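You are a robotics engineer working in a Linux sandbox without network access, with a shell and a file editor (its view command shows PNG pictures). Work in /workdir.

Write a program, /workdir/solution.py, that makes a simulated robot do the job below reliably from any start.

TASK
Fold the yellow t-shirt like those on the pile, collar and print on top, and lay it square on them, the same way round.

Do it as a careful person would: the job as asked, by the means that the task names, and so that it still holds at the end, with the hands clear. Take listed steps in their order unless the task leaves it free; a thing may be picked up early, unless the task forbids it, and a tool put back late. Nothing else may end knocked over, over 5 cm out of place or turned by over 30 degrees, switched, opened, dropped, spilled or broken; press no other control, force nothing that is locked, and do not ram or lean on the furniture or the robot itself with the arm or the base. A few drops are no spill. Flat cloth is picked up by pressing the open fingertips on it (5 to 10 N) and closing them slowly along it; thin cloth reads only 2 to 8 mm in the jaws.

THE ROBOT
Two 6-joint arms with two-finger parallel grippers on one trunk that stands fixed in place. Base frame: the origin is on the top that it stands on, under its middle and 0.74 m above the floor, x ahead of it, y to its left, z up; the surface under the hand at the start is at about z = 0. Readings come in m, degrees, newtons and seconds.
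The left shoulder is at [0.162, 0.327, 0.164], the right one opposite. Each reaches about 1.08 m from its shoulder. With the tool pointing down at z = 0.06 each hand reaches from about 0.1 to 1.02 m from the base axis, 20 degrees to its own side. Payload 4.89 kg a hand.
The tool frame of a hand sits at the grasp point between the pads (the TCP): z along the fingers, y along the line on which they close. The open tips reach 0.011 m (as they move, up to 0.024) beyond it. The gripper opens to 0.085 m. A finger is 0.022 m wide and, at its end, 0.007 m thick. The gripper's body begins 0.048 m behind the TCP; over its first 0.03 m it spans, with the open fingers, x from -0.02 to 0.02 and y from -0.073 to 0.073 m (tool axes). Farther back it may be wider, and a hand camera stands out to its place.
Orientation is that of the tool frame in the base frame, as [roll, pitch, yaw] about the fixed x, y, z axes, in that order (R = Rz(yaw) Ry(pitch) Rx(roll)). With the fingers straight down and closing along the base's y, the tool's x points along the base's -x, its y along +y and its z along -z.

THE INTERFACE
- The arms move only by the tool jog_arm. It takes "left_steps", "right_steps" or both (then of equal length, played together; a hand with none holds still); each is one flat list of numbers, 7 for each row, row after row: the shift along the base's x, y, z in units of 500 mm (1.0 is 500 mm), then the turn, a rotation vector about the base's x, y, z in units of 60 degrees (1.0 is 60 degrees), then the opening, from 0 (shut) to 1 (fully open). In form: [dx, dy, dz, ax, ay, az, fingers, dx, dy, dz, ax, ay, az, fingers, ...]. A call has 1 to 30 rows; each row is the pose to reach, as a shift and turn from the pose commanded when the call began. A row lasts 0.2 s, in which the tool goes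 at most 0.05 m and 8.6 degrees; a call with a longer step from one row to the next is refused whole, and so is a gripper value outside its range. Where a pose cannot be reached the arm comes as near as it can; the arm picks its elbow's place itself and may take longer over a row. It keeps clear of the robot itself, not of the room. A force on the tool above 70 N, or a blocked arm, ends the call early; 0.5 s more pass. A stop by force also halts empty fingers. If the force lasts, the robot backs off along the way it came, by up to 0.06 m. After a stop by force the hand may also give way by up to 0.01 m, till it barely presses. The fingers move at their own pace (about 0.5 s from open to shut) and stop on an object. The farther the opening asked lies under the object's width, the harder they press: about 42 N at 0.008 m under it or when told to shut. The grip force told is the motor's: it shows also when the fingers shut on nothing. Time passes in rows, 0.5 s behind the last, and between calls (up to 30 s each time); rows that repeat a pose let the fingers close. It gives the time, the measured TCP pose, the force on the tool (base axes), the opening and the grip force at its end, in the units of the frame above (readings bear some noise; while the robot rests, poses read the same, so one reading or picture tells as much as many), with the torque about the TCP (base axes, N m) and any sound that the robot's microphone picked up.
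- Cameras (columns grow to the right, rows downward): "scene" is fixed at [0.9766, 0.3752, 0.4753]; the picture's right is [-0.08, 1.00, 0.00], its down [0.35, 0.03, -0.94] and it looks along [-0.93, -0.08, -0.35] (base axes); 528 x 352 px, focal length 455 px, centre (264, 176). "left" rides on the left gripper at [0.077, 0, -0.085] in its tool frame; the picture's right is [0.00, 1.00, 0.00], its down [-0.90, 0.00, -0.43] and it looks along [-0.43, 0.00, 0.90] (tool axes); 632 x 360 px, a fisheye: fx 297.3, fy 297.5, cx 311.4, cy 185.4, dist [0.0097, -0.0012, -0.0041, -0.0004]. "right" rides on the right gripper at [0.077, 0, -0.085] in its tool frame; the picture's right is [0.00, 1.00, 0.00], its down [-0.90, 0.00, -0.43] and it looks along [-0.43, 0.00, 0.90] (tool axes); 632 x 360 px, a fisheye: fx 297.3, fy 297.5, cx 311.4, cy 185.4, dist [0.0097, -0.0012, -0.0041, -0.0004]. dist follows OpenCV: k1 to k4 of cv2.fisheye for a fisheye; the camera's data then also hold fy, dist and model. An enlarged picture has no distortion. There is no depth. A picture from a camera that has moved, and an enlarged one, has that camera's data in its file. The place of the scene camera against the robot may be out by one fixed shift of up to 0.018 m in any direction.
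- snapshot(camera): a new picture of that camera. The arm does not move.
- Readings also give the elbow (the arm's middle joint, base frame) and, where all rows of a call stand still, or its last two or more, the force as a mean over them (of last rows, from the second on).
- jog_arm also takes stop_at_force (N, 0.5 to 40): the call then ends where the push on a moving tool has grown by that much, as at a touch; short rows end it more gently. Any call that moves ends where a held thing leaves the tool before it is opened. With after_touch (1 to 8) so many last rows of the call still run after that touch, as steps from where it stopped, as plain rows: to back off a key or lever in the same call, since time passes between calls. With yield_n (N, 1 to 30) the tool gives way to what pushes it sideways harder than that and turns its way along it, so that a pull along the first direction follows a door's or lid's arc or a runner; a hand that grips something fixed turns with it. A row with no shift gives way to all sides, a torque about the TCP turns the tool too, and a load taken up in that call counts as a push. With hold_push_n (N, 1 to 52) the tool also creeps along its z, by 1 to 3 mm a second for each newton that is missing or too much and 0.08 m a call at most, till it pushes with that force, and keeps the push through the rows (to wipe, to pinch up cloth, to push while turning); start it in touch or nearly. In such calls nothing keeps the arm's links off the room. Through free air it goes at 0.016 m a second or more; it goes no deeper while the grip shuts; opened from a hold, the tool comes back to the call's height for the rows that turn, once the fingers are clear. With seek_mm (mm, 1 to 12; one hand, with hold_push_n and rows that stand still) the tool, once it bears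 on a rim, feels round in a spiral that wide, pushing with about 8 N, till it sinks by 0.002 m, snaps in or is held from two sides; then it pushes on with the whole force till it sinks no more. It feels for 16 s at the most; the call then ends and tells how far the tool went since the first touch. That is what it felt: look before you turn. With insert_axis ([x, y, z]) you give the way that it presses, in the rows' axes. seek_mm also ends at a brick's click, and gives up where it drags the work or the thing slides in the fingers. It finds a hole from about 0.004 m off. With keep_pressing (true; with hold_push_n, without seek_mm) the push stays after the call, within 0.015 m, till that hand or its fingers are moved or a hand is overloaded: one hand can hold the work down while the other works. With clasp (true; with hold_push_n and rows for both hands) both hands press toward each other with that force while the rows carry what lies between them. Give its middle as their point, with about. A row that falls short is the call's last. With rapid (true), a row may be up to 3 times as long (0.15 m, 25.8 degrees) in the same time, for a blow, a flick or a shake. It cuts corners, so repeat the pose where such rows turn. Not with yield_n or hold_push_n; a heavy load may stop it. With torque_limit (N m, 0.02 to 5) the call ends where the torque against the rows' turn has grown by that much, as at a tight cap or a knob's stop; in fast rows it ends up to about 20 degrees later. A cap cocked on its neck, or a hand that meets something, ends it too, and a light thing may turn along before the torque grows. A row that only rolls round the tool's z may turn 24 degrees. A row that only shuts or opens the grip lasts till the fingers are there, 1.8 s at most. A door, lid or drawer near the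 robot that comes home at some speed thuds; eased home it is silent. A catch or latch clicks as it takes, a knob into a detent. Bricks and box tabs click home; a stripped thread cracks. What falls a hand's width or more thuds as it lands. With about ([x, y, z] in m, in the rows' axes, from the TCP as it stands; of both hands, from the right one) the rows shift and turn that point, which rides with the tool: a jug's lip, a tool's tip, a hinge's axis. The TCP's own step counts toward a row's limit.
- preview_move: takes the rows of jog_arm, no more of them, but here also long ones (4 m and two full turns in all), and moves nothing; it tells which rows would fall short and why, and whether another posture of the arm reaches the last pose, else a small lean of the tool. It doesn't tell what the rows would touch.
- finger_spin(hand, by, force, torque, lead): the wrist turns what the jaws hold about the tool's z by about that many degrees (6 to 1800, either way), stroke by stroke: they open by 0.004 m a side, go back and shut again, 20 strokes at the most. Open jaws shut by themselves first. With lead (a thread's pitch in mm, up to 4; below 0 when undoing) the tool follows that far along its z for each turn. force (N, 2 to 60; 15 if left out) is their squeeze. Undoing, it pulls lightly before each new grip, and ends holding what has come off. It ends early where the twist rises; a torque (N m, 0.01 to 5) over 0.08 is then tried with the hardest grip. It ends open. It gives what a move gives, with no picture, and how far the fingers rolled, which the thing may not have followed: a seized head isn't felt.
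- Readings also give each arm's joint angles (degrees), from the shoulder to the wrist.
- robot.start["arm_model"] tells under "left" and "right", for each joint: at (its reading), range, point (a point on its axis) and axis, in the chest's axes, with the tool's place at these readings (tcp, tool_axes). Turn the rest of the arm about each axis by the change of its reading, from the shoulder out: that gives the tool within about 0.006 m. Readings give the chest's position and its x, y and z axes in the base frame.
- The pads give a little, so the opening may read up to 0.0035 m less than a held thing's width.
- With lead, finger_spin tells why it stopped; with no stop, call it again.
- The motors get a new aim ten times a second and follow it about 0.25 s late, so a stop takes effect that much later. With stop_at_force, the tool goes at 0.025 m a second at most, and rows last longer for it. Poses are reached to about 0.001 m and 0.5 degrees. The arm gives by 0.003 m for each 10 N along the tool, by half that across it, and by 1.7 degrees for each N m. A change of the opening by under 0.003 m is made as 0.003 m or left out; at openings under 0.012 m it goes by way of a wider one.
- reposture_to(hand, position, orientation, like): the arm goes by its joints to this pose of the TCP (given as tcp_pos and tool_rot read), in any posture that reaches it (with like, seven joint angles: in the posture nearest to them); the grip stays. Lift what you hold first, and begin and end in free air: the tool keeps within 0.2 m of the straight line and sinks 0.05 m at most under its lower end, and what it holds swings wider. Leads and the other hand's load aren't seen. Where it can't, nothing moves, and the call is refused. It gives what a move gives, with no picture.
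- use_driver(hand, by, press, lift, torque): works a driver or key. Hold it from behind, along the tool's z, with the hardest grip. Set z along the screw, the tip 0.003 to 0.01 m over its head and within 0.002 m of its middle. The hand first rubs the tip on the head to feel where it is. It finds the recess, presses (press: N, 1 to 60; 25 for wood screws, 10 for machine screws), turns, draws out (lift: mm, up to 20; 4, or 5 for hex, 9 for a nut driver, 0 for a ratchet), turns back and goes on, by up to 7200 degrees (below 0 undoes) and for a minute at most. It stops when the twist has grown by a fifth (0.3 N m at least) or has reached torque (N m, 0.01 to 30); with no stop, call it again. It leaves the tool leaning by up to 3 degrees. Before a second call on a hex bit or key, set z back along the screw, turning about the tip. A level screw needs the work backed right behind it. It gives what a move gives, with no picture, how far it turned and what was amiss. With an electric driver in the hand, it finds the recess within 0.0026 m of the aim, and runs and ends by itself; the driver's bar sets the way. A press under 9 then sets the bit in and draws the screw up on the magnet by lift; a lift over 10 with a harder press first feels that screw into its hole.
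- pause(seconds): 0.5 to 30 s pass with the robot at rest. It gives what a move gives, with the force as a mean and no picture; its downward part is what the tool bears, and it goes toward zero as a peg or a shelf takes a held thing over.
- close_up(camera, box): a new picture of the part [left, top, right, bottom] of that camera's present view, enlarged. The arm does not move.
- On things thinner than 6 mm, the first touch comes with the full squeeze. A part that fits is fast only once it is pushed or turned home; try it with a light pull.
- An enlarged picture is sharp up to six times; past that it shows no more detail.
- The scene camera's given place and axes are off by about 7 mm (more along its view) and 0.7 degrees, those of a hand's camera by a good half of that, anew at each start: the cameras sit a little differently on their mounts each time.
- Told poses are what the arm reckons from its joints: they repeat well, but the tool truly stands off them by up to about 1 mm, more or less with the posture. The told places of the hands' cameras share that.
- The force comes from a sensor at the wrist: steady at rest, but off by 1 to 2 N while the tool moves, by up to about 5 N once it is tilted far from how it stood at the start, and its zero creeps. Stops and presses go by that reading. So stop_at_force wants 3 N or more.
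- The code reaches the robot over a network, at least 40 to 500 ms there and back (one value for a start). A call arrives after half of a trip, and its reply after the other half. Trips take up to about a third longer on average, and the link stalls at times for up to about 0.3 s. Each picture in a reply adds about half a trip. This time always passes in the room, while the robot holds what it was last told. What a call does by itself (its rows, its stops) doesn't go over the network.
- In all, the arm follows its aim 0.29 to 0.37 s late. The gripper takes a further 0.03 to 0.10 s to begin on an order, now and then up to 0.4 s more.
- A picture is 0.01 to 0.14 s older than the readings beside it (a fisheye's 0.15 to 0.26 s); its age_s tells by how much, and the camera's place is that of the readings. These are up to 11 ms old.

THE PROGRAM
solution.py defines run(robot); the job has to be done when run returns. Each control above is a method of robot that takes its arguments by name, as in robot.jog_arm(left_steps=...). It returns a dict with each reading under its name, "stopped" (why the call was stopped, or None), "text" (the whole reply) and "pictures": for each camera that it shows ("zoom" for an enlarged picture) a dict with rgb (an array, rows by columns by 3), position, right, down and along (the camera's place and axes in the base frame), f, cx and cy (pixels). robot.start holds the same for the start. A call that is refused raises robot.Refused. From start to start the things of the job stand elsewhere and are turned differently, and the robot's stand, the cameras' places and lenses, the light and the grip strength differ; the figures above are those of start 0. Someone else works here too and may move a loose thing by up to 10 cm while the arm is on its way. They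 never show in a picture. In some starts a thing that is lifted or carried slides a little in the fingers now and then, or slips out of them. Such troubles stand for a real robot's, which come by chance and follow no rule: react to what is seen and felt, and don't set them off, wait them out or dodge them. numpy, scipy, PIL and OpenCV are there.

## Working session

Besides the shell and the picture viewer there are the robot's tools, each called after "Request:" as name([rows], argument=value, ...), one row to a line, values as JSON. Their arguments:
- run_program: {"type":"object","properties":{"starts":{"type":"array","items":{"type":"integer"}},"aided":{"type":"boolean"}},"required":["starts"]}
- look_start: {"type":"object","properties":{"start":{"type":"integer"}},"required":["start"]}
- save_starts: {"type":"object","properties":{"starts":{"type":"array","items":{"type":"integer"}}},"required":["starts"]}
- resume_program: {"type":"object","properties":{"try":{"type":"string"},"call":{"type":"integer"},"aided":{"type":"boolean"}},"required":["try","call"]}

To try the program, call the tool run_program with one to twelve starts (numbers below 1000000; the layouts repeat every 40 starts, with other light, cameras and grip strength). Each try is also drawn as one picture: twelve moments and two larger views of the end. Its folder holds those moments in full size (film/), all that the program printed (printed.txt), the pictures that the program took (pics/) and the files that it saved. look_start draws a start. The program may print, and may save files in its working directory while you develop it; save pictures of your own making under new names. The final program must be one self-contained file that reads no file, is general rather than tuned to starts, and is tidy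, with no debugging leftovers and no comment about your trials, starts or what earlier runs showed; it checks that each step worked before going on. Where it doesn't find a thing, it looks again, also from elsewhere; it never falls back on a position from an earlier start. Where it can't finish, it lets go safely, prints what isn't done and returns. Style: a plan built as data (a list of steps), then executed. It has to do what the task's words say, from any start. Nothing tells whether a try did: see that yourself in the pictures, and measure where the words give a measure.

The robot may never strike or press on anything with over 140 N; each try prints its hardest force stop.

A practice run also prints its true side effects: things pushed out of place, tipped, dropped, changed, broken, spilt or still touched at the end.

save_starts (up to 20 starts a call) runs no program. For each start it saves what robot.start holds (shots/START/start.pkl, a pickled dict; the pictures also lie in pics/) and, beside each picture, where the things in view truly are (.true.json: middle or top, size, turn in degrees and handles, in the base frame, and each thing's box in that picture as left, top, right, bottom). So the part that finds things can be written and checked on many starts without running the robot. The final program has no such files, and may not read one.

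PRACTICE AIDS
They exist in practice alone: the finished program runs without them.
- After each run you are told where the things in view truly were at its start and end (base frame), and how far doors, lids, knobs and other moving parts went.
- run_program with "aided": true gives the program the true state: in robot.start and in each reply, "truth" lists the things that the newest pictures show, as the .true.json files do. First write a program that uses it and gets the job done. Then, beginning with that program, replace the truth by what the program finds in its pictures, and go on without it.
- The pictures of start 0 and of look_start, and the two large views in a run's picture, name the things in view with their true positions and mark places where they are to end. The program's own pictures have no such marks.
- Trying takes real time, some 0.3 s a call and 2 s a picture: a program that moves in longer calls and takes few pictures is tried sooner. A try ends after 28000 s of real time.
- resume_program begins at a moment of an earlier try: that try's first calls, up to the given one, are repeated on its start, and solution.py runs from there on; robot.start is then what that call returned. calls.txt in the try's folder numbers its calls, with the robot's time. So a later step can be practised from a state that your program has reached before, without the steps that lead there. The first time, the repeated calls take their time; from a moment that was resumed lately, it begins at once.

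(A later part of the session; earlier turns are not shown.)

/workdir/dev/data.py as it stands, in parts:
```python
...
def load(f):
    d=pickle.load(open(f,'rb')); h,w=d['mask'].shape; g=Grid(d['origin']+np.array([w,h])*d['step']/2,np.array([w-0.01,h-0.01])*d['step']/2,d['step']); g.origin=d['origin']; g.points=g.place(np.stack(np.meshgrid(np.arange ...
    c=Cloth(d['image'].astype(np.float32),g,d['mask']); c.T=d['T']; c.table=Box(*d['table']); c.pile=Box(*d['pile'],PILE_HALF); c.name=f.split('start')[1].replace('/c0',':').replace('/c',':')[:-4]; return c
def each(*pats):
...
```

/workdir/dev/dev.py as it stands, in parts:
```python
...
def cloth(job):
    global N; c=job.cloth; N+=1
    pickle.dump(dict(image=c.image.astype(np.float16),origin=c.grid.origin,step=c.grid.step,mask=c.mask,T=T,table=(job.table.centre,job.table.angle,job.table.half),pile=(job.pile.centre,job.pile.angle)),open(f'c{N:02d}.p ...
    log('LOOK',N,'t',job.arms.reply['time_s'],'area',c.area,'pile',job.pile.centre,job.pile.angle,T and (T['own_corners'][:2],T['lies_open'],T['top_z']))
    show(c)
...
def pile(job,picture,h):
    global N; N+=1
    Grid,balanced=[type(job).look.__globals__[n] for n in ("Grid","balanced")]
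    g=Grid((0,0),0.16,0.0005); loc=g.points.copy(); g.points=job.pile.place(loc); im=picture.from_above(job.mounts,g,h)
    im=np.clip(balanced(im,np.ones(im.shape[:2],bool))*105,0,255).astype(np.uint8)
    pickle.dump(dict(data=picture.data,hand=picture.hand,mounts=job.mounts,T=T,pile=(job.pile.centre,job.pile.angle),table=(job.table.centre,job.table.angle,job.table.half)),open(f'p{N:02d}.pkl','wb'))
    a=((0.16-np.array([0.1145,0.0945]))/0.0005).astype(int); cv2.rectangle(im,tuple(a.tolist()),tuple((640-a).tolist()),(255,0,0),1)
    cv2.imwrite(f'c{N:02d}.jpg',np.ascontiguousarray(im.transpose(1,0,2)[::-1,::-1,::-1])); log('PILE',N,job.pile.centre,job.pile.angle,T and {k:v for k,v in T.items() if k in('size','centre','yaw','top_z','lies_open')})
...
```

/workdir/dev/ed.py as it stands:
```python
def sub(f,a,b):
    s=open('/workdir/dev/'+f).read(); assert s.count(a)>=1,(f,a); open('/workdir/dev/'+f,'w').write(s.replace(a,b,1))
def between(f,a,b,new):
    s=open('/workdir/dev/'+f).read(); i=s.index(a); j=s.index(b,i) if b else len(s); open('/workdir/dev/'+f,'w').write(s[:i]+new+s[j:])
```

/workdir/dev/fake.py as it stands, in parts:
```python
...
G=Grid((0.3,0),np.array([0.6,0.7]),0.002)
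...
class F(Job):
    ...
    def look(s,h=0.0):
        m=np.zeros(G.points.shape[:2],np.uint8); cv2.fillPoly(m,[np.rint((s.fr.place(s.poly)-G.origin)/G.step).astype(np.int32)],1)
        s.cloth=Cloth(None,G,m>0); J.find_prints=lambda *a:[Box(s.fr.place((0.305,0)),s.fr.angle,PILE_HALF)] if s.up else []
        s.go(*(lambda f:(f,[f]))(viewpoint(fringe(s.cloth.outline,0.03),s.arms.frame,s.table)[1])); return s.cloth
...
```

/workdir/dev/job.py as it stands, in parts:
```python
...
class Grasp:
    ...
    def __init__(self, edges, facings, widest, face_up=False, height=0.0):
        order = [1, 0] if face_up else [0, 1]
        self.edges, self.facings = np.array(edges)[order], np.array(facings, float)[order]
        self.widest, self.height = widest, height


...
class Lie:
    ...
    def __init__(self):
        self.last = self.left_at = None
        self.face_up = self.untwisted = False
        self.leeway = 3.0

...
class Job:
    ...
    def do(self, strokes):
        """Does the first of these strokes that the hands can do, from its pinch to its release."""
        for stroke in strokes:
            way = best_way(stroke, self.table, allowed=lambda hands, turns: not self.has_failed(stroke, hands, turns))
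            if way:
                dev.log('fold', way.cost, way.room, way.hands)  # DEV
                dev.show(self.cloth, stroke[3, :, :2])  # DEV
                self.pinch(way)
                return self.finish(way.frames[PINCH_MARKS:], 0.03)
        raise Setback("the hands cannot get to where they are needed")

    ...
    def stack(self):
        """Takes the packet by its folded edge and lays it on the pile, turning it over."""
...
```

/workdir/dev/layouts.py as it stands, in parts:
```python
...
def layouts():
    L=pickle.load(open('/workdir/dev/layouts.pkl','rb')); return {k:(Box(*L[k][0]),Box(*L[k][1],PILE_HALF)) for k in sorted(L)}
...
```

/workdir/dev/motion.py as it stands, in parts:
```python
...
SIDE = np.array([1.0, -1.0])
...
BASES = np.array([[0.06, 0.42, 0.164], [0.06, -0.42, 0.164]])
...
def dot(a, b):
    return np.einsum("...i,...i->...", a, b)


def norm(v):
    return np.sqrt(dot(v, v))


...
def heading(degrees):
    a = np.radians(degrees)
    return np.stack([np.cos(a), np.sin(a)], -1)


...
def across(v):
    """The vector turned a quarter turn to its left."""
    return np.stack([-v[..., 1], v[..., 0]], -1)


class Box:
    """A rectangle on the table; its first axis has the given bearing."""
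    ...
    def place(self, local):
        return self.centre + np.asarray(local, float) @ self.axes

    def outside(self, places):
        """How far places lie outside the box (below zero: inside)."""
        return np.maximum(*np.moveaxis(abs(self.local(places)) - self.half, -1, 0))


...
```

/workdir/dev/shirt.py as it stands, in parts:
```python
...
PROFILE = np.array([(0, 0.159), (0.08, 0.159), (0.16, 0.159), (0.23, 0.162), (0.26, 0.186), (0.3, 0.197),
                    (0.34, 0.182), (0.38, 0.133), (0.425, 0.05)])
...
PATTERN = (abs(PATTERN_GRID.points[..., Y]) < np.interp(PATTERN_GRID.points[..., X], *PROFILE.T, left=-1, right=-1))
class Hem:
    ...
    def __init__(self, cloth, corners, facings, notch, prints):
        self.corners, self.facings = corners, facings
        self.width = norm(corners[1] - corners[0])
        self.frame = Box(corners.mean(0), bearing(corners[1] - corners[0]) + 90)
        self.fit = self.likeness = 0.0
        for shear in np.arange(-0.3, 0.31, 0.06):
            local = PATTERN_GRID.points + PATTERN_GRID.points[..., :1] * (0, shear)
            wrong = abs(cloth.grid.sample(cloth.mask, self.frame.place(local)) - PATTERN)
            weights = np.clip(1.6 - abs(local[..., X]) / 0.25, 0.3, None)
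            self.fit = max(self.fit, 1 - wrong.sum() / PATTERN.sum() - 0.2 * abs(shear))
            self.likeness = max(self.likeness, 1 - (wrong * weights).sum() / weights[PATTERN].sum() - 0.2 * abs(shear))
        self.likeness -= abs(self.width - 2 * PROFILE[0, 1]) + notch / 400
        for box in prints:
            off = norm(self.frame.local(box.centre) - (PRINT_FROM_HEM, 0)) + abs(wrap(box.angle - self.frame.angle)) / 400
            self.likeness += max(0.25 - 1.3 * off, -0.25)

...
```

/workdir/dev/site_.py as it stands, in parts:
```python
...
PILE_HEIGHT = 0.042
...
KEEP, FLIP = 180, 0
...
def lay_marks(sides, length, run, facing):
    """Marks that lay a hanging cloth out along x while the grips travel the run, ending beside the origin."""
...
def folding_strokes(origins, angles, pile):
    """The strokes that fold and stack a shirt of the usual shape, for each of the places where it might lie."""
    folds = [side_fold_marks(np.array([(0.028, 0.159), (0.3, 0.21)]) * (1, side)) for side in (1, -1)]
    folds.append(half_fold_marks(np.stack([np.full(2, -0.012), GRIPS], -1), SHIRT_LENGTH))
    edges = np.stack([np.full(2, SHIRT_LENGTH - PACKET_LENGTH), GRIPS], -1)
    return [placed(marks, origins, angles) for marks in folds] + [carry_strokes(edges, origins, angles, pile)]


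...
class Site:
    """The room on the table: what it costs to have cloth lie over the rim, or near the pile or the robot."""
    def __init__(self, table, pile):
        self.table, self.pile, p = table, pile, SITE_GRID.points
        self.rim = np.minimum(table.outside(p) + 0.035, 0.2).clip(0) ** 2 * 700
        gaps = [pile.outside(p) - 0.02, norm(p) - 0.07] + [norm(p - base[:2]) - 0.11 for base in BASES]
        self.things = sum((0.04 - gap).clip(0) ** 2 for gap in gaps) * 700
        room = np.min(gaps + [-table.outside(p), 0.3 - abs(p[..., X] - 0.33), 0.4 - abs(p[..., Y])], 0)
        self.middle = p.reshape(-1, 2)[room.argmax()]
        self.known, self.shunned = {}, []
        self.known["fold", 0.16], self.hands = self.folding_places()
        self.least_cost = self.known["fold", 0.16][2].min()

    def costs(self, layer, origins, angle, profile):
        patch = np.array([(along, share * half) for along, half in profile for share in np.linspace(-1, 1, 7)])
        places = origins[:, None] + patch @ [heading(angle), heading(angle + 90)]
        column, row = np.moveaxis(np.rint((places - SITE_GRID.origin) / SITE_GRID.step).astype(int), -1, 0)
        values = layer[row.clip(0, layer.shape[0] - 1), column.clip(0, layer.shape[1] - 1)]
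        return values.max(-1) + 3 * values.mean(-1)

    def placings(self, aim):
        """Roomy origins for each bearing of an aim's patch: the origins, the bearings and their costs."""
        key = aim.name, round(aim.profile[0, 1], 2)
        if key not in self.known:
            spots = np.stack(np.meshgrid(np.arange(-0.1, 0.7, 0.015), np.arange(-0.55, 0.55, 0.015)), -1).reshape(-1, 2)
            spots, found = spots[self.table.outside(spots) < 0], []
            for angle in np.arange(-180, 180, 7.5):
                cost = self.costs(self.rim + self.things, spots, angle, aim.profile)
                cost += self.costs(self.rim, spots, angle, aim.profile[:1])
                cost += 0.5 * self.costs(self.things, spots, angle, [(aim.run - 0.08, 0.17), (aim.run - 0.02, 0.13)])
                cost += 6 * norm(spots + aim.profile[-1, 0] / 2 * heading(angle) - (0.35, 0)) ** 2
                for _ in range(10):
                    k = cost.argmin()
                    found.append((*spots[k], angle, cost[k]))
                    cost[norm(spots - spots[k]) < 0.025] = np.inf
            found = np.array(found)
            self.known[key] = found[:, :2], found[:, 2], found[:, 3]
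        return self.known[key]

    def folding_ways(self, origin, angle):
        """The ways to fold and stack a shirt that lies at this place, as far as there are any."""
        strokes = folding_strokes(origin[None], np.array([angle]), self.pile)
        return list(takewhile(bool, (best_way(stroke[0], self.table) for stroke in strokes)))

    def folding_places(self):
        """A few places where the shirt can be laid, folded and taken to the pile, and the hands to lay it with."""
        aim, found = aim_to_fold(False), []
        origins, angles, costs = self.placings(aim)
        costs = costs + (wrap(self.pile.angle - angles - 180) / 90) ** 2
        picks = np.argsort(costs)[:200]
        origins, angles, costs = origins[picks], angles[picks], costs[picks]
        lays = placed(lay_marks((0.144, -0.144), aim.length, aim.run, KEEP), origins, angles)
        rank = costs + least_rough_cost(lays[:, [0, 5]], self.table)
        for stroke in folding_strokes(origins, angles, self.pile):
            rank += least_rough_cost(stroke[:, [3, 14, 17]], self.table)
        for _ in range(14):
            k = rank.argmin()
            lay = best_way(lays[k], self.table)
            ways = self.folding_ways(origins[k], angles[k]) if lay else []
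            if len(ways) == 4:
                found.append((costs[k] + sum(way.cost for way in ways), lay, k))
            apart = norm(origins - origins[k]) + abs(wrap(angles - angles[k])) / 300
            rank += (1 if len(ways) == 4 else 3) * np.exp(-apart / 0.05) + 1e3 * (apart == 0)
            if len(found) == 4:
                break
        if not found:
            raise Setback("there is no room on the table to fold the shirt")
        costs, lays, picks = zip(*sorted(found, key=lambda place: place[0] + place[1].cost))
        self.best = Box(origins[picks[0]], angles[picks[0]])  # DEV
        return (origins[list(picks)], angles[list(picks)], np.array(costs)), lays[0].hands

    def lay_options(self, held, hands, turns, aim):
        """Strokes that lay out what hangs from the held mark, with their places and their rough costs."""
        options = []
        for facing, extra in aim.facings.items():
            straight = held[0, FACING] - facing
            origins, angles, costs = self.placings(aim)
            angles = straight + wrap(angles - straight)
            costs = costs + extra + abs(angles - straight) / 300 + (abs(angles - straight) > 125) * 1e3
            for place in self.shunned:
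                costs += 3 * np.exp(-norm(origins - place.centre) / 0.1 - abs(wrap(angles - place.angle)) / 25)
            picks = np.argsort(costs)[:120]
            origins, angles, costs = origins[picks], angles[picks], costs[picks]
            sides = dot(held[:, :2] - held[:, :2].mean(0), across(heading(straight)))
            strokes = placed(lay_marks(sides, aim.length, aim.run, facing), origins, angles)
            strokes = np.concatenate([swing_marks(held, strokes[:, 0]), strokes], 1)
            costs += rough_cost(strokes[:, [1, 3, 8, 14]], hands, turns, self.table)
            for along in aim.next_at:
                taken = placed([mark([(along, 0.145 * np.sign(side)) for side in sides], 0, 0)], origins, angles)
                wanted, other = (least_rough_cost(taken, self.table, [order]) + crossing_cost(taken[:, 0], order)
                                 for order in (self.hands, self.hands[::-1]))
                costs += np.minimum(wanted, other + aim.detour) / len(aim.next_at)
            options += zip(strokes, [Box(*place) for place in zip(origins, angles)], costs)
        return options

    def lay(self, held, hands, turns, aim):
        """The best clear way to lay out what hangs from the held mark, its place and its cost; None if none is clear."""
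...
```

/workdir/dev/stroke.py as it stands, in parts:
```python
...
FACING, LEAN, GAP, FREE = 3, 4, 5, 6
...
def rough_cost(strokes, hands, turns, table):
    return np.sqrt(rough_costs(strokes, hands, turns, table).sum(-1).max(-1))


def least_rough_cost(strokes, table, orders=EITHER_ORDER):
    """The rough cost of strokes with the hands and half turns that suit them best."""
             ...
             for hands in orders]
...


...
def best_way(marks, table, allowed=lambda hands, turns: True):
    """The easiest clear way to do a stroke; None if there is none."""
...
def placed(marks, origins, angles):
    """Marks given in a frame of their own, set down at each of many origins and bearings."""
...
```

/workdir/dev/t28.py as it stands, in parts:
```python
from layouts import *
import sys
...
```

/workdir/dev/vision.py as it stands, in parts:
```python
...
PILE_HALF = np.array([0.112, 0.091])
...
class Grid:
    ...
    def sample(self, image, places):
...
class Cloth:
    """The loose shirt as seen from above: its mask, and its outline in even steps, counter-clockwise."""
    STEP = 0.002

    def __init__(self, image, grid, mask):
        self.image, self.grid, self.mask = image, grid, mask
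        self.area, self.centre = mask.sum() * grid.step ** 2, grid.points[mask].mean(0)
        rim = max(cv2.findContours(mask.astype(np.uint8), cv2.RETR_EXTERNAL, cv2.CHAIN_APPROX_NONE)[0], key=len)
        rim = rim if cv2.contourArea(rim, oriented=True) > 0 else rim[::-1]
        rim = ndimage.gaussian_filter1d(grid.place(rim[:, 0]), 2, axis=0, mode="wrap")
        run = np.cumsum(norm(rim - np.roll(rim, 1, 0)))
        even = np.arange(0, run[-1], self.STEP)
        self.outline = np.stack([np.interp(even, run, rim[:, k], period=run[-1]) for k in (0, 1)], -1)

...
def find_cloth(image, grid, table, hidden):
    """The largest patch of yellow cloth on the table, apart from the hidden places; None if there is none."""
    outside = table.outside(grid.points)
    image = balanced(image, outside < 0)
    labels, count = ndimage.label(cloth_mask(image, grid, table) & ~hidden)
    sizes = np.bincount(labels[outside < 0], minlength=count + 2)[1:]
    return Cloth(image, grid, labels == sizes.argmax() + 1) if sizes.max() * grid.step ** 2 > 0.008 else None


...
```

View /workdir/dev/v.png

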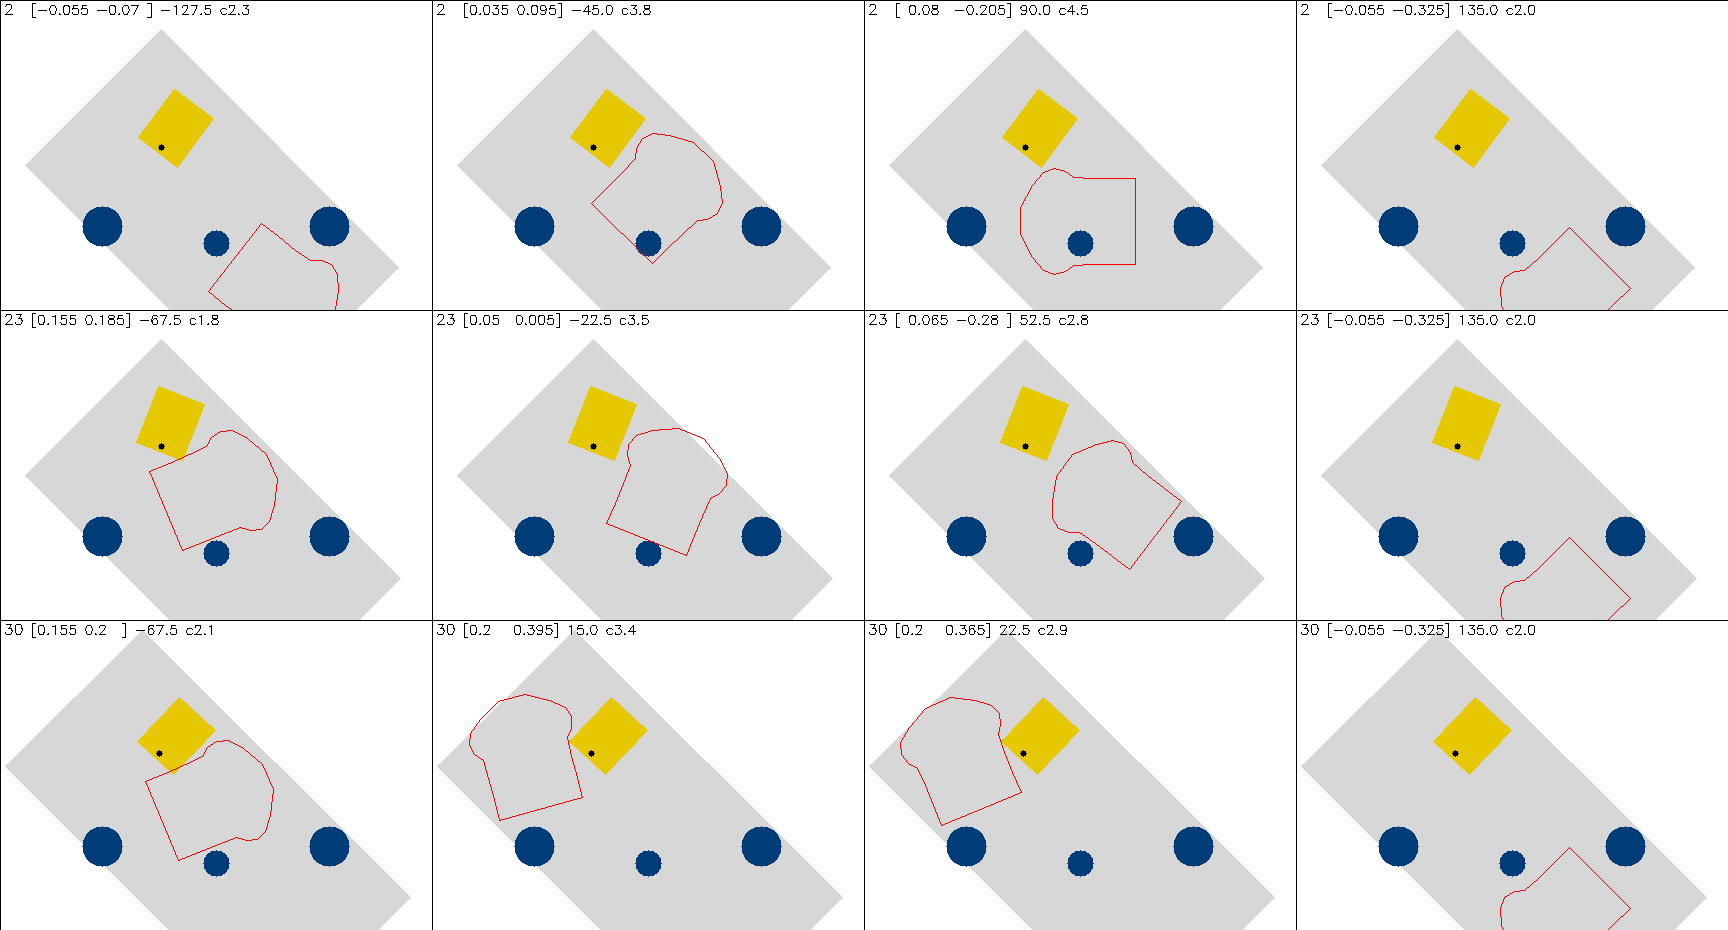

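```bash
cd /workdir/dev; mkdir -p old/v036; cp motion.py stroke.py vision.py shirt.py site_.py job.py old/v036/; python3 - <<'EOF'
from ed import *
sub('vision.py','''    """The loose shirt as seen from above: its mask, and its outline in even steps, counter-clockwise."""''',
'''    """The loose shirt from above: its mask, where it would not show, and its outline in even steps, counter-clockwise."""''')
sub('vision.py','''    def __init__(self, image, grid, mask):
        self.image, self.grid, self.mask = image, grid, mask''','''    def __init__(self, image, grid, mask, hidden):
        self.image, self.grid, self.mask, self.hidden = image, grid, mask, hidden''')
sub('vision.py','labels == sizes.argmax() + 1) if','labels == sizes.argmax() + 1, hidden) if')
sub('shirt.py','''            wrong = abs(cloth.grid.sample(cloth.mask, self.frame.place(local)) - PATTERN)
''','''            shown, hidden = (cloth.grid.sample(layer, self.frame.place(local)) for layer in (cloth.mask, cloth.hidden))
            wrong = abs(shown - PATTERN) * (1 - 0.8 * hidden)
''')
sub('data.py',"g,d['mask']);","g,d['mask'],Box(*d['pile'],PILE_HALF).outside(g.points)<0.015);")
sub('fake.py',"Cloth(None,G,m>0)","Cloth(None,G,(m>0)&(s.pile.outside(G.points)>0.015),s.pile.outside(G.points)<0.015)")
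between('site_.py','''        gaps = [pile.outside(p) - 0.02''','''        room = np.min''','''        gaps = [pile.outside(p) - 0.02, norm(p) - 0.07] + [norm(p - base[:2]) - 0.11 for base in BASES]
        self.things = sum((0.04 - gap).clip(0) ** 2 * 700 + (-gap).clip(0) ** 2 * 8000 for gap in gaps[1:])
        self.things += np.interp(gaps[0], (-0.2, -0.02, 0, 0.02, 0.04), (7, 2.3, 1.1, 0.3, 0))
''')
sub('site_.py','''        patch = np.array([(along, share * half) for along, half in profile for share in np.linspace(-1, 1, 7)])''',
'''        lengths, halves = np.transpose(profile)
        patch = np.array([(along, share * np.interp(along, lengths, halves)) for share in np.linspace(-1, 1, 9)
                          for along in np.union1d(lengths, np.arange(lengths[0], lengths[-1], 0.045))])''')
sub('site_.py','''spots, found = spots[self.table.outside(spots) < 0], []''','''spots, found = spots[self.table.outside(spots) < 0], []''')
sub('site_.py','np.meshgrid(np.arange(-0.1, 0.7, 0.015)','np.meshgrid(np.arange(0.005, 0.7, 0.015)')
sub('site_.py','''                cost += self.costs(self.rim, spots, angle, aim.profile[:1])
''','''                cost += self.costs(self.rim + self.awkward, spots, angle, aim.profile[:1])
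''')
sub('site_.py','''        room = np.min(gaps''','''        self.awkward = ((0.015 - gaps[0]).clip(0) ** 2 + (0.03 - gaps[1]).clip(0) ** 2) * 1500
        room = np.min(gaps''')
sub('site_.py','''    def folding_ways(self, origin, angle):''','''    def fouls_pile(self, strokes):
        """How far the fingers would run into the pile in each of these strokes."""
        fingers = heading(strokes[..., FACING]) * strokes[..., GAP, None] / 2
        depth = 0.016 - np.minimum(*(self.pile.outside(strokes[..., :2] + side * fingers) for side in SIDE))
        return (depth.clip(0) * (strokes[..., Z] < PILE_HEIGHT - 0.004)).max((-1, -2))

    def way(self, stroke, **limits):
        return None if self.fouls_pile(stroke) else best_way(stroke, self.table, **limits)

    def folding_ways(self, origin, angle):''')
sub('site_.py','(best_way(stroke[0], self.table) for stroke in strokes)','(self.way(stroke[0]) for stroke in strokes)')
sub('site_.py','''            rank += least_rough_cost(stroke[:, [3, 14, 17]], self.table)''','''            rank += least_rough_cost(stroke[:, [3, 14, 17]], self.table) + 1e3 * self.fouls_pile(stroke)''')
sub('site_.py','lay = best_way(lays[k], self.table)','lay = self.way(lays[k])')
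sub('site_.py','''            costs += rough_cost(strokes[:, [1, 3, 8, 14]], hands, turns, self.table)''','''            costs += rough_cost(strokes[:, [1, 3, 8, 14]], hands, turns, self.table) + 1e3 * self.fouls_pile(strokes)''')
sub('job.py','way = best_way(stroke, self.table, allowed=','way = self.site.way(stroke, allowed=')
EOF
export OMP_NUM_THREADS=1 OPENBLAS_NUM_THREADS=1; python3 t28.py
```

```text
2 [0.17  0.215] -75.0 4.2 [(2.6, (1, 0)), (0.1, (0, 1)), (0.1, (0, 1)), (2.2, (0, 1)), (0.9, (1, 0))]
2 [0.185 0.32 ] 7.5 6.5 [None, None, (0.2, (0, 1)), None, (0.8, (1, 0))]
2 [ 0.065 -0.295] 52.5 5.8 [None, (0.4, (1, 0)), (0.9, (1, 0)), None, (0.9, (1, 0))]
2 [ 0.005 -0.28 ] 150.0 2.8 [None, (2.8, (1, 0)), (1.1, (1, 0)), None, None]
23 [0.17 0.17] -67.5 2.6 [None, (0.1, (0, 1)), None, (0.8, (1, 0)), (1.2, (1, 0))]
23 [0.11 0.2 ] -45.0 5.4 [None, (0.1, (0, 1)), None, None, (1.2, (1, 0))]
23 [ 0.065 -0.295] 52.5 3.5 [None, (0.4, (1, 0)), (0.9, (1, 0)), None, (1.2, (1, 0))]
23 [ 0.005 -0.28 ] 150.0 2.8 [None, (2.8, (1, 0)), (1.1, (1, 0)), None, None]
30 [0.155 0.2  ] -67.5 2.9 [None, (0.1, (0, 1)), (0.6, (0, 1)), (2.2, (0, 1)), (1.0, (1, 0))]
30 [0.2   0.395] 15.0 3.3 [None, None, (0.3, (1, 0)), None, (1.1, (1, 0))]
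30 [0.2   0.365] 22.5 2.9 [None, None, (0.3, (1, 0)), None, (1.1, (1, 0))]
30 [ 0.005 -0.28 ] 150.0 2.8 [None, (2.8, (1, 0)), (1.1, (1, 0)), None, None]
```

View /workdir/dev/v.png

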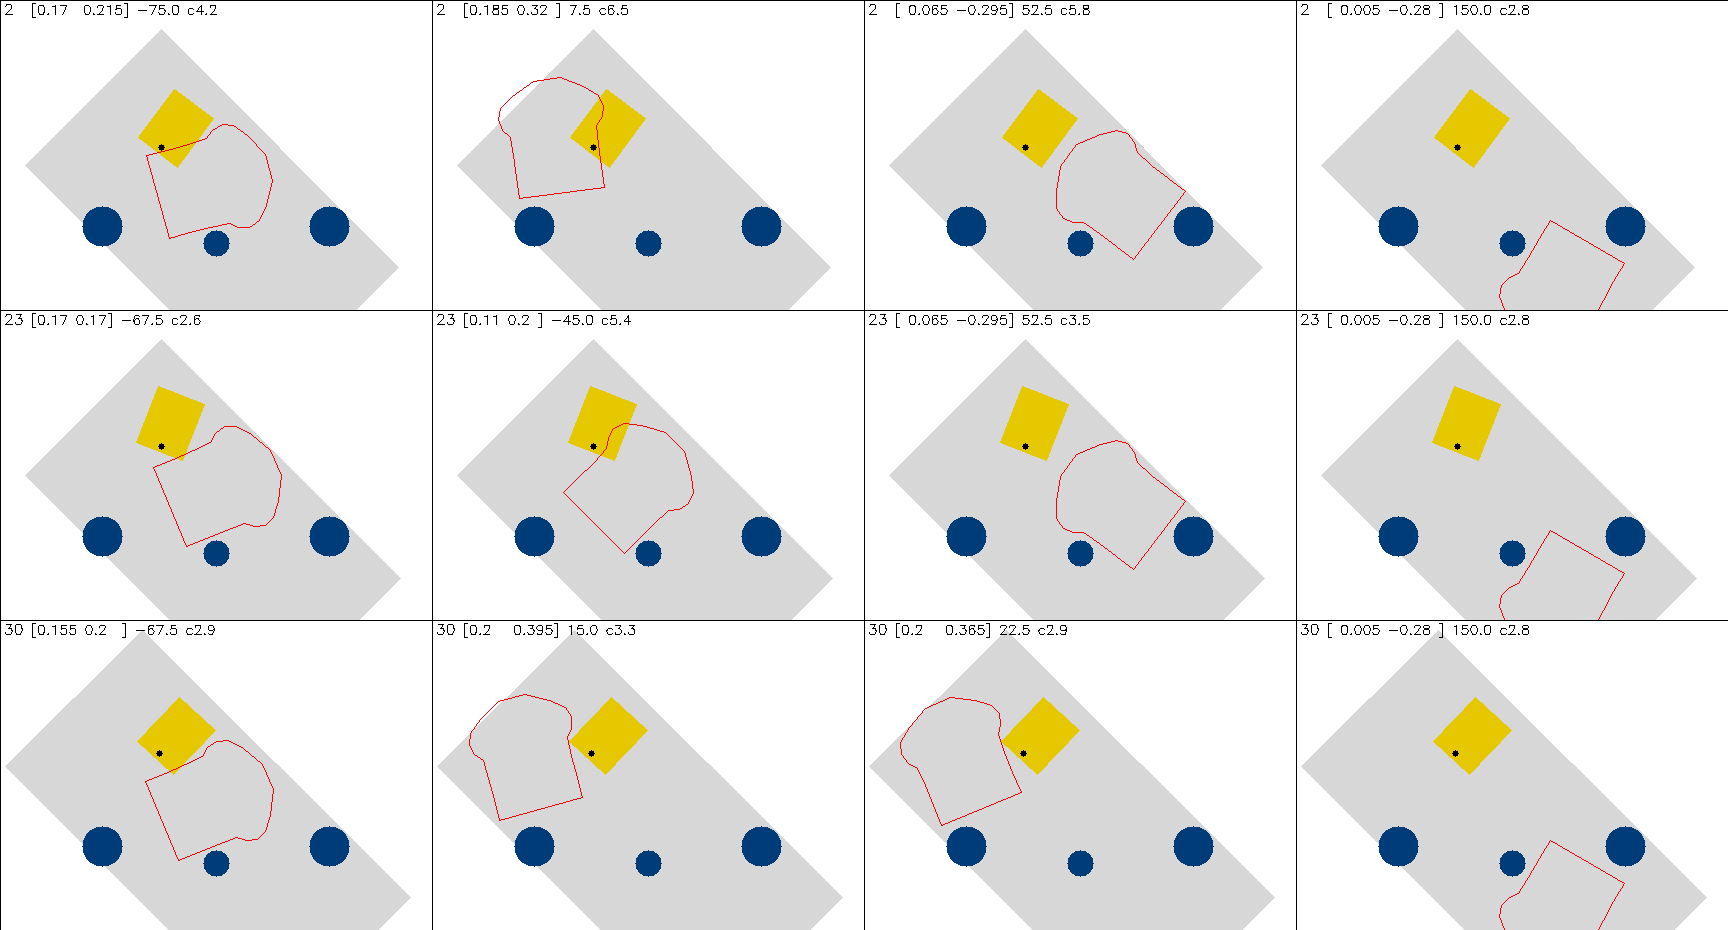

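```bash
cd /workdir/dev; cat > t29.py <<'EOF'
from layouts import *
import sys
L=layouts(); k=int(sys.argv[1]); tb,pile=L[k]
Site.folding_places=lambda s:((0,0,np.zeros(1)),0)
s=Site(tb,pile)
G=np.array([(x,y,a) for a in np.arange(-120,-44,5.) for x in np.arange(0.08,0.34,0.01) for y in np.arange(0.05,0.36,0.01)])
o,a=G[:,:2],G[:,2]
st=folding_strokes(o,a,pile); foul=sum(s.fouls_pile(x) for x in st[:3])
P=np.concatenate([np.stack([np.linspace(0,0.425,30),np.interp(np.linspace(0,0.425,30),*PROFILE.T)*sg],-1) for sg in (1,-1)])
pts=o[:,None]+P[:,:1]*heading(a)[:,None]+P[:,1:]*across(heading(a))[:,None]
mast=norm(pts).min(1); rim=tb.outside(pts).max(1); over=-pile.outside(pts).min(1)
inside=(abs(dot(-o,across(heading(a))))<0.16)&(dot(-o,heading(a))>0)
ok=(foul==0)&(mast>0.052)&(rim<0.015)&~inside; print(ok.sum())
i=np.flatnonzero(ok); rc=np.array([least_rough_cost(x[i][:,[3,14,17]],tb) for x in st]); lay=least_rough_cost(placed(lay_marks((0.144,-0.144),0.41,0.5,KEEP),o[i],a[i])[:,[0,5]],tb)
tot=rc.sum(0)+lay
for n in np.argsort(tot)[:int(sys.argv[2])]:
    j=i[n]; l=placed(lay_marks((0.144,-0.144),0.41,0.5,KEEP),o[[j]],a[[j]])[0]
    print(G[j],'mast %.3f rim %.3f over %.3f'%(mast[j],rim[j],over[j]),np.round(rc[:,n],1),round(lay[n],1),[(lambda w:w and round(float(w.cost),1))(best_way(x,tb)) for x in [l]+[x[j] for x in st[:3]]])
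EOF
export OMP_NUM_THREADS=1 OPENBLAS_NUM_THREADS=1; python3 t29.py 2 24 > /tmp/a.txt & python3 t29.py 23 16; wait; cat /tmp/a.txt
```

```text
276
[  0.17   0.22 -65.  ] mast 0.088 rim -0.037 over 0.030 [0.1 0.3 0.6 0.3] 0.4 [1.4, 0.1, 0.3, 1.9]
[  0.16   0.21 -70.  ] mast 0.063 rim -0.047 over 0.008 [0.2 0.3 0.6 0.3] 0.4 [None, 0.1, 0.3, 1.7]
[  0.15   0.21 -70.  ] mast 0.054 rim -0.054 over 0.005 [0.2 0.3 0.5 0.3] 0.4 [None, 0.1, 0.3, 2.2]
[  0.14   0.22 -65.  ] mast 0.061 rim -0.058 over 0.009 [0.3 0.3 0.5 0.3] 0.4 [None, 0.1, 0.4, 2.2]
[  0.2    0.22 -70.  ] mast 0.104 rim -0.026 over 0.039 [0.3 0.3 0.5 0.3] 0.4 [1.9, 0.1, 0.1, 2.0]
[  0.19   0.22 -70.  ] mast 0.095 rim -0.033 over 0.030 [0.3 0.3 0.5 0.3] 0.4 [1.8, 0.1, 0.1, 1.8]
[  0.15   0.23 -65.  ] mast 0.074 rim -0.058 over 0.020 [0.3 0.3 0.5 0.3] 0.4 [2.1, 0.1, 0.2, 2.0]
[  0.2    0.21 -70.  ] mast 0.101 rim -0.019 over 0.034 [0.3 0.3 0.5 0.3] 0.4 [1.7, 0.1, 0.0, 1.9]
[  0.2    0.23 -70.  ] mast 0.108 rim -0.033 over 0.042 [0.3 0.3 0.5 0.3] 0.4 [2.1, 0.1, 0.1, 2.1]
[  0.21   0.22 -70.  ] mast 0.114 rim -0.019 over 0.047 [0.3 0.3 0.6 0.3] 0.4 [2.0, 0.1, 0.0, 2.0]
[  0.16   0.23 -65.  ] mast 0.083 rim -0.051 over 0.026 [0.3 0.3 0.6 0.3] 0.4 [1.5, 0.1, 0.2, 2.0]
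[  0.14   0.23 -65.  ] mast 0.065 rim -0.065 over 0.011 [0.3 0.3 0.6 0.3] 0.4 [None, 0.1, 0.2, 2.4]
[  0.16   0.22 -70.  ] mast 0.067 rim -0.054 over 0.012 [0.1 0.3 0.7 0.3] 0.4 [2.5, 0.1, 0.1, 2.0]
[  0.16   0.22 -65.  ] mast 0.079 rim -0.044 over 0.022 [0.3 0.4 0.5 0.3] 0.4 [1.7, 0.1, 0.3, 1.7]
[  0.15   0.22 -70.  ] mast 0.057 rim -0.061 over 0.003 [0.3 0.3 0.6 0.3] 0.4 [None, 0.0, 0.1, 2.0]
[  0.17   0.21 -70.  ] mast 0.073 rim -0.040 over 0.015 [0.3 0.3 0.6 0.3] 0.4 [1.9, 0.1, 0.2, 1.8]
29
[  0.22   0.22 -55.  ] mast 0.147 rim 0.013 over 0.067 [0.3 0.  1.3 0.3] 0.4 [1.0, 0.1, 0.1, 0.8]
[  0.16   0.22 -75.  ] mast 0.052 rim -0.061 over 0.043 [0.2 0.3 1.3 0.3] 0.5 [None, 0.1, 0.1, 2.3]
[  0.21   0.21 -55.  ] mast 0.134 rim 0.013 over 0.077 [0.3 0.9 1.  0.3] 0.8 [1.0, 0.1, 0.3, 0.8]
[  0.33   0.33 -90.  ] mast 0.138 rim -0.046 over 0.055 [0.3 0.9 0.5 0.3] 1.6 [1.1, 0.2, 1.2, 0.8]
[  0.33   0.32 -85.  ] mast 0.162 rim -0.030 over 0.045 [0.3 0.3 0.6 0.3] 2.6 [1.2, 0.3, 0.2, 1.2]
[  0.33   0.34 -90.  ] mast 0.140 rim -0.053 over 0.051 [0.3 1.5 0.5 0.3] 1.6 [1.3, 0.2, 1.0, 0.7]
[  0.16   0.23 -75.  ] mast 0.055 rim -0.068 over 0.042 [0.3 1.4 1.8 0.3] 0.6 [2.5, 0.1, 0.2, 2.7]
[  0.29   0.29 -75.  ] mast 0.178 rim -0.018 over 0.050 [0.3 0.3 1.  0.3] 2.8 [1.5, 0.2, 0.1, 1.8]
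[  0.32   0.33 -85.  ] mast 0.153 rim -0.044 over 0.048 [0.3 0.5 0.6 0.3] 3.3 [1.6, 0.2, 0.7, 1.1]
[  0.26   0.29 -70.  ] mast 0.176 rim -0.029 over 0.057 [0.3 0.3 1.2 0.3] 2.9 [3.7, 0.1, 0.2, None]
[  0.2   0.2 -55. ] mast 0.120 rim 0.013 over 0.091 [0.3 2.3 0.8 0.3] 1.4 [0.9, 0.1, 1.1, 1.1]
[  0.32   0.33 -90.  ] mast 0.128 rim -0.053 over 0.063 [0.3 1.7 0.5 0.3] 2.3 [1.4, 0.2, None, 0.8]
[  0.29   0.3  -75.  ] mast 0.178 rim -0.026 over 0.050 [0.3 0.3 0.9 0.3] 3.7 [4.3, 0.1, 0.2, 2.1]
[  0.31   0.32 -85.  ] mast 0.142 rim -0.044 over 0.057 [0.3 1.1 0.5 0.3] 3.8 [2.3, 0.2, 0.8, 1.2]
[  0.28   0.3  -75.  ] mast 0.168 rim -0.033 over 0.056 [0.3 0.3 1.1 0.3] 4.3 [4.5, 0.1, 0.2, 2.4]
[  0.31   0.33 -85.  ] mast 0.143 rim -0.051 over 0.056 [0.3 1.2 0.5 0.3] 4.0 [2.5, 0.2, 0.9, 1.1]
[  0.3    0.31 -80.  ] mast 0.159 rim -0.034 over 0.049 [0.3 0.3 0.8 0.3] 5.0 [2.2, 0.2, 0.2, 1.7]
[  0.29   0.3  -80.  ] mast 0.150 rim -0.034 over 0.063 [0.3 0.4 0.7 0.3] 4.9 [2.5, 0.2, 0.3, 1.9]
[  0.3    0.32 -80.  ] mast 0.159 rim -0.041 over 0.051 [0.3 0.3 0.7 0.3] 5.1 [2.8, 0.2, 0.2, 2.0]
[  0.3    0.31 -85.  ] mast 0.131 rim -0.044 over 0.063 [0.3 1.6 0.5 0.3] 4.1 [2.6, 0.2, 1.0, 1.3]
[  0.29   0.31 -80.  ] mast 0.149 rim -0.041 over 0.057 [0.3 0.4 0.7 0.3] 5.3 [3.3, 0.2, 0.3, 2.3]
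[   0.26    0.09 -110.  ] mast 0.054 rim 0.015 over -0.008 [0.8 0.4 3.7 0.3] 2.0 [2.5, 0.6, 0.0, 1.4]
[  0.29   0.32 -80.  ] mast 0.149 rim -0.048 over 0.057 [0.3 0.4 0.7 0.3] 5.7 [None, 0.0, 0.4, 2.8]
[  0.3    0.32 -85.  ] mast 0.132 rim -0.051 over 0.063 [0.3 2.  0.5 0.3] 4.3 [3.4, 0.2, 1.4, 1.4]
```

```bash
cd /workdir; ls; ls dev; wc -l dev/*.py | tail -50
```

```text
dev
pics
runs
shots
solution.py
start0
__pycache__
build.py
data.py
dev.py
driver_full.py
driver_stack.py
drv.sh
ed.py
ends.py
fake.py
fakeall.sh
grips.py
job.py
kin.py
layouts.pkl
layouts.py
lib.py
logs.py
logs.sh
mont.py
motion.py
old
sheet.py
sheet0.png
sheet0.py
sheet1.png
sheet2.png
sheet3.png
shirt.py
show.sh
side.py
site_.py
stroke.py
t1.py
t10.py
t11.py
t12.py
t13.py
t14.py
t15.py
t16.py
t17.py
t18.py
t19.py
t2.py
t20.py
t21.py
t22.py
t23.py
t24.py
t25.py
t26.py
t27.py
t28.py
t29.py
t3.py
t4.py
t5.py
t6.py
t7.py
t8.py
t9.py
truth.py
v.png
v2.png
variant.py
vision.py
x.py
     5 dev/ends.py
    53 dev/fake.py
    11 dev/grips.py
   478 dev/job.py
    28 dev/kin.py
    27 dev/layouts.py
   105 dev/lib.py
    14 dev/logs.py
    13 dev/mont.py
   246 dev/motion.py
    11 dev/sheet.py
    17 dev/sheet0.py
    57 dev/shirt.py
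     3 dev/side.py
   266 dev/site_.py
   196 dev/stroke.py
    12 dev/t1.py
    10 dev/t10.py
    11 dev/t11.py
     8 dev/t12.py
     9 dev/t13.py
    15 dev/t14.py
     8 dev/t15.py
     9 dev/t16.py
     8 dev/t17.py
     6 dev/t18.py
    17 dev/t19.py
    43 dev/t2.py
    13 dev/t20.py
    14 dev/t21.py
     9 dev/t22.py
     7 dev/t23.py
     8 dev/t24.py
    14 dev/t25.py
    11 dev/t26.py
    14 dev/t27.py
    15 dev/t28.py
    18 dev/t29.py
    33 dev/t3.py
    10 dev/t4.py
    14 dev/t5.py
    15 dev/t6.py
    10 dev/t7.py
    10 dev/t8.py
    13 dev/t9.py
     6 dev/truth.py
     2 dev/variant.py
   279 dev/vision.py
    77 dev/x.py
  2418 total
```

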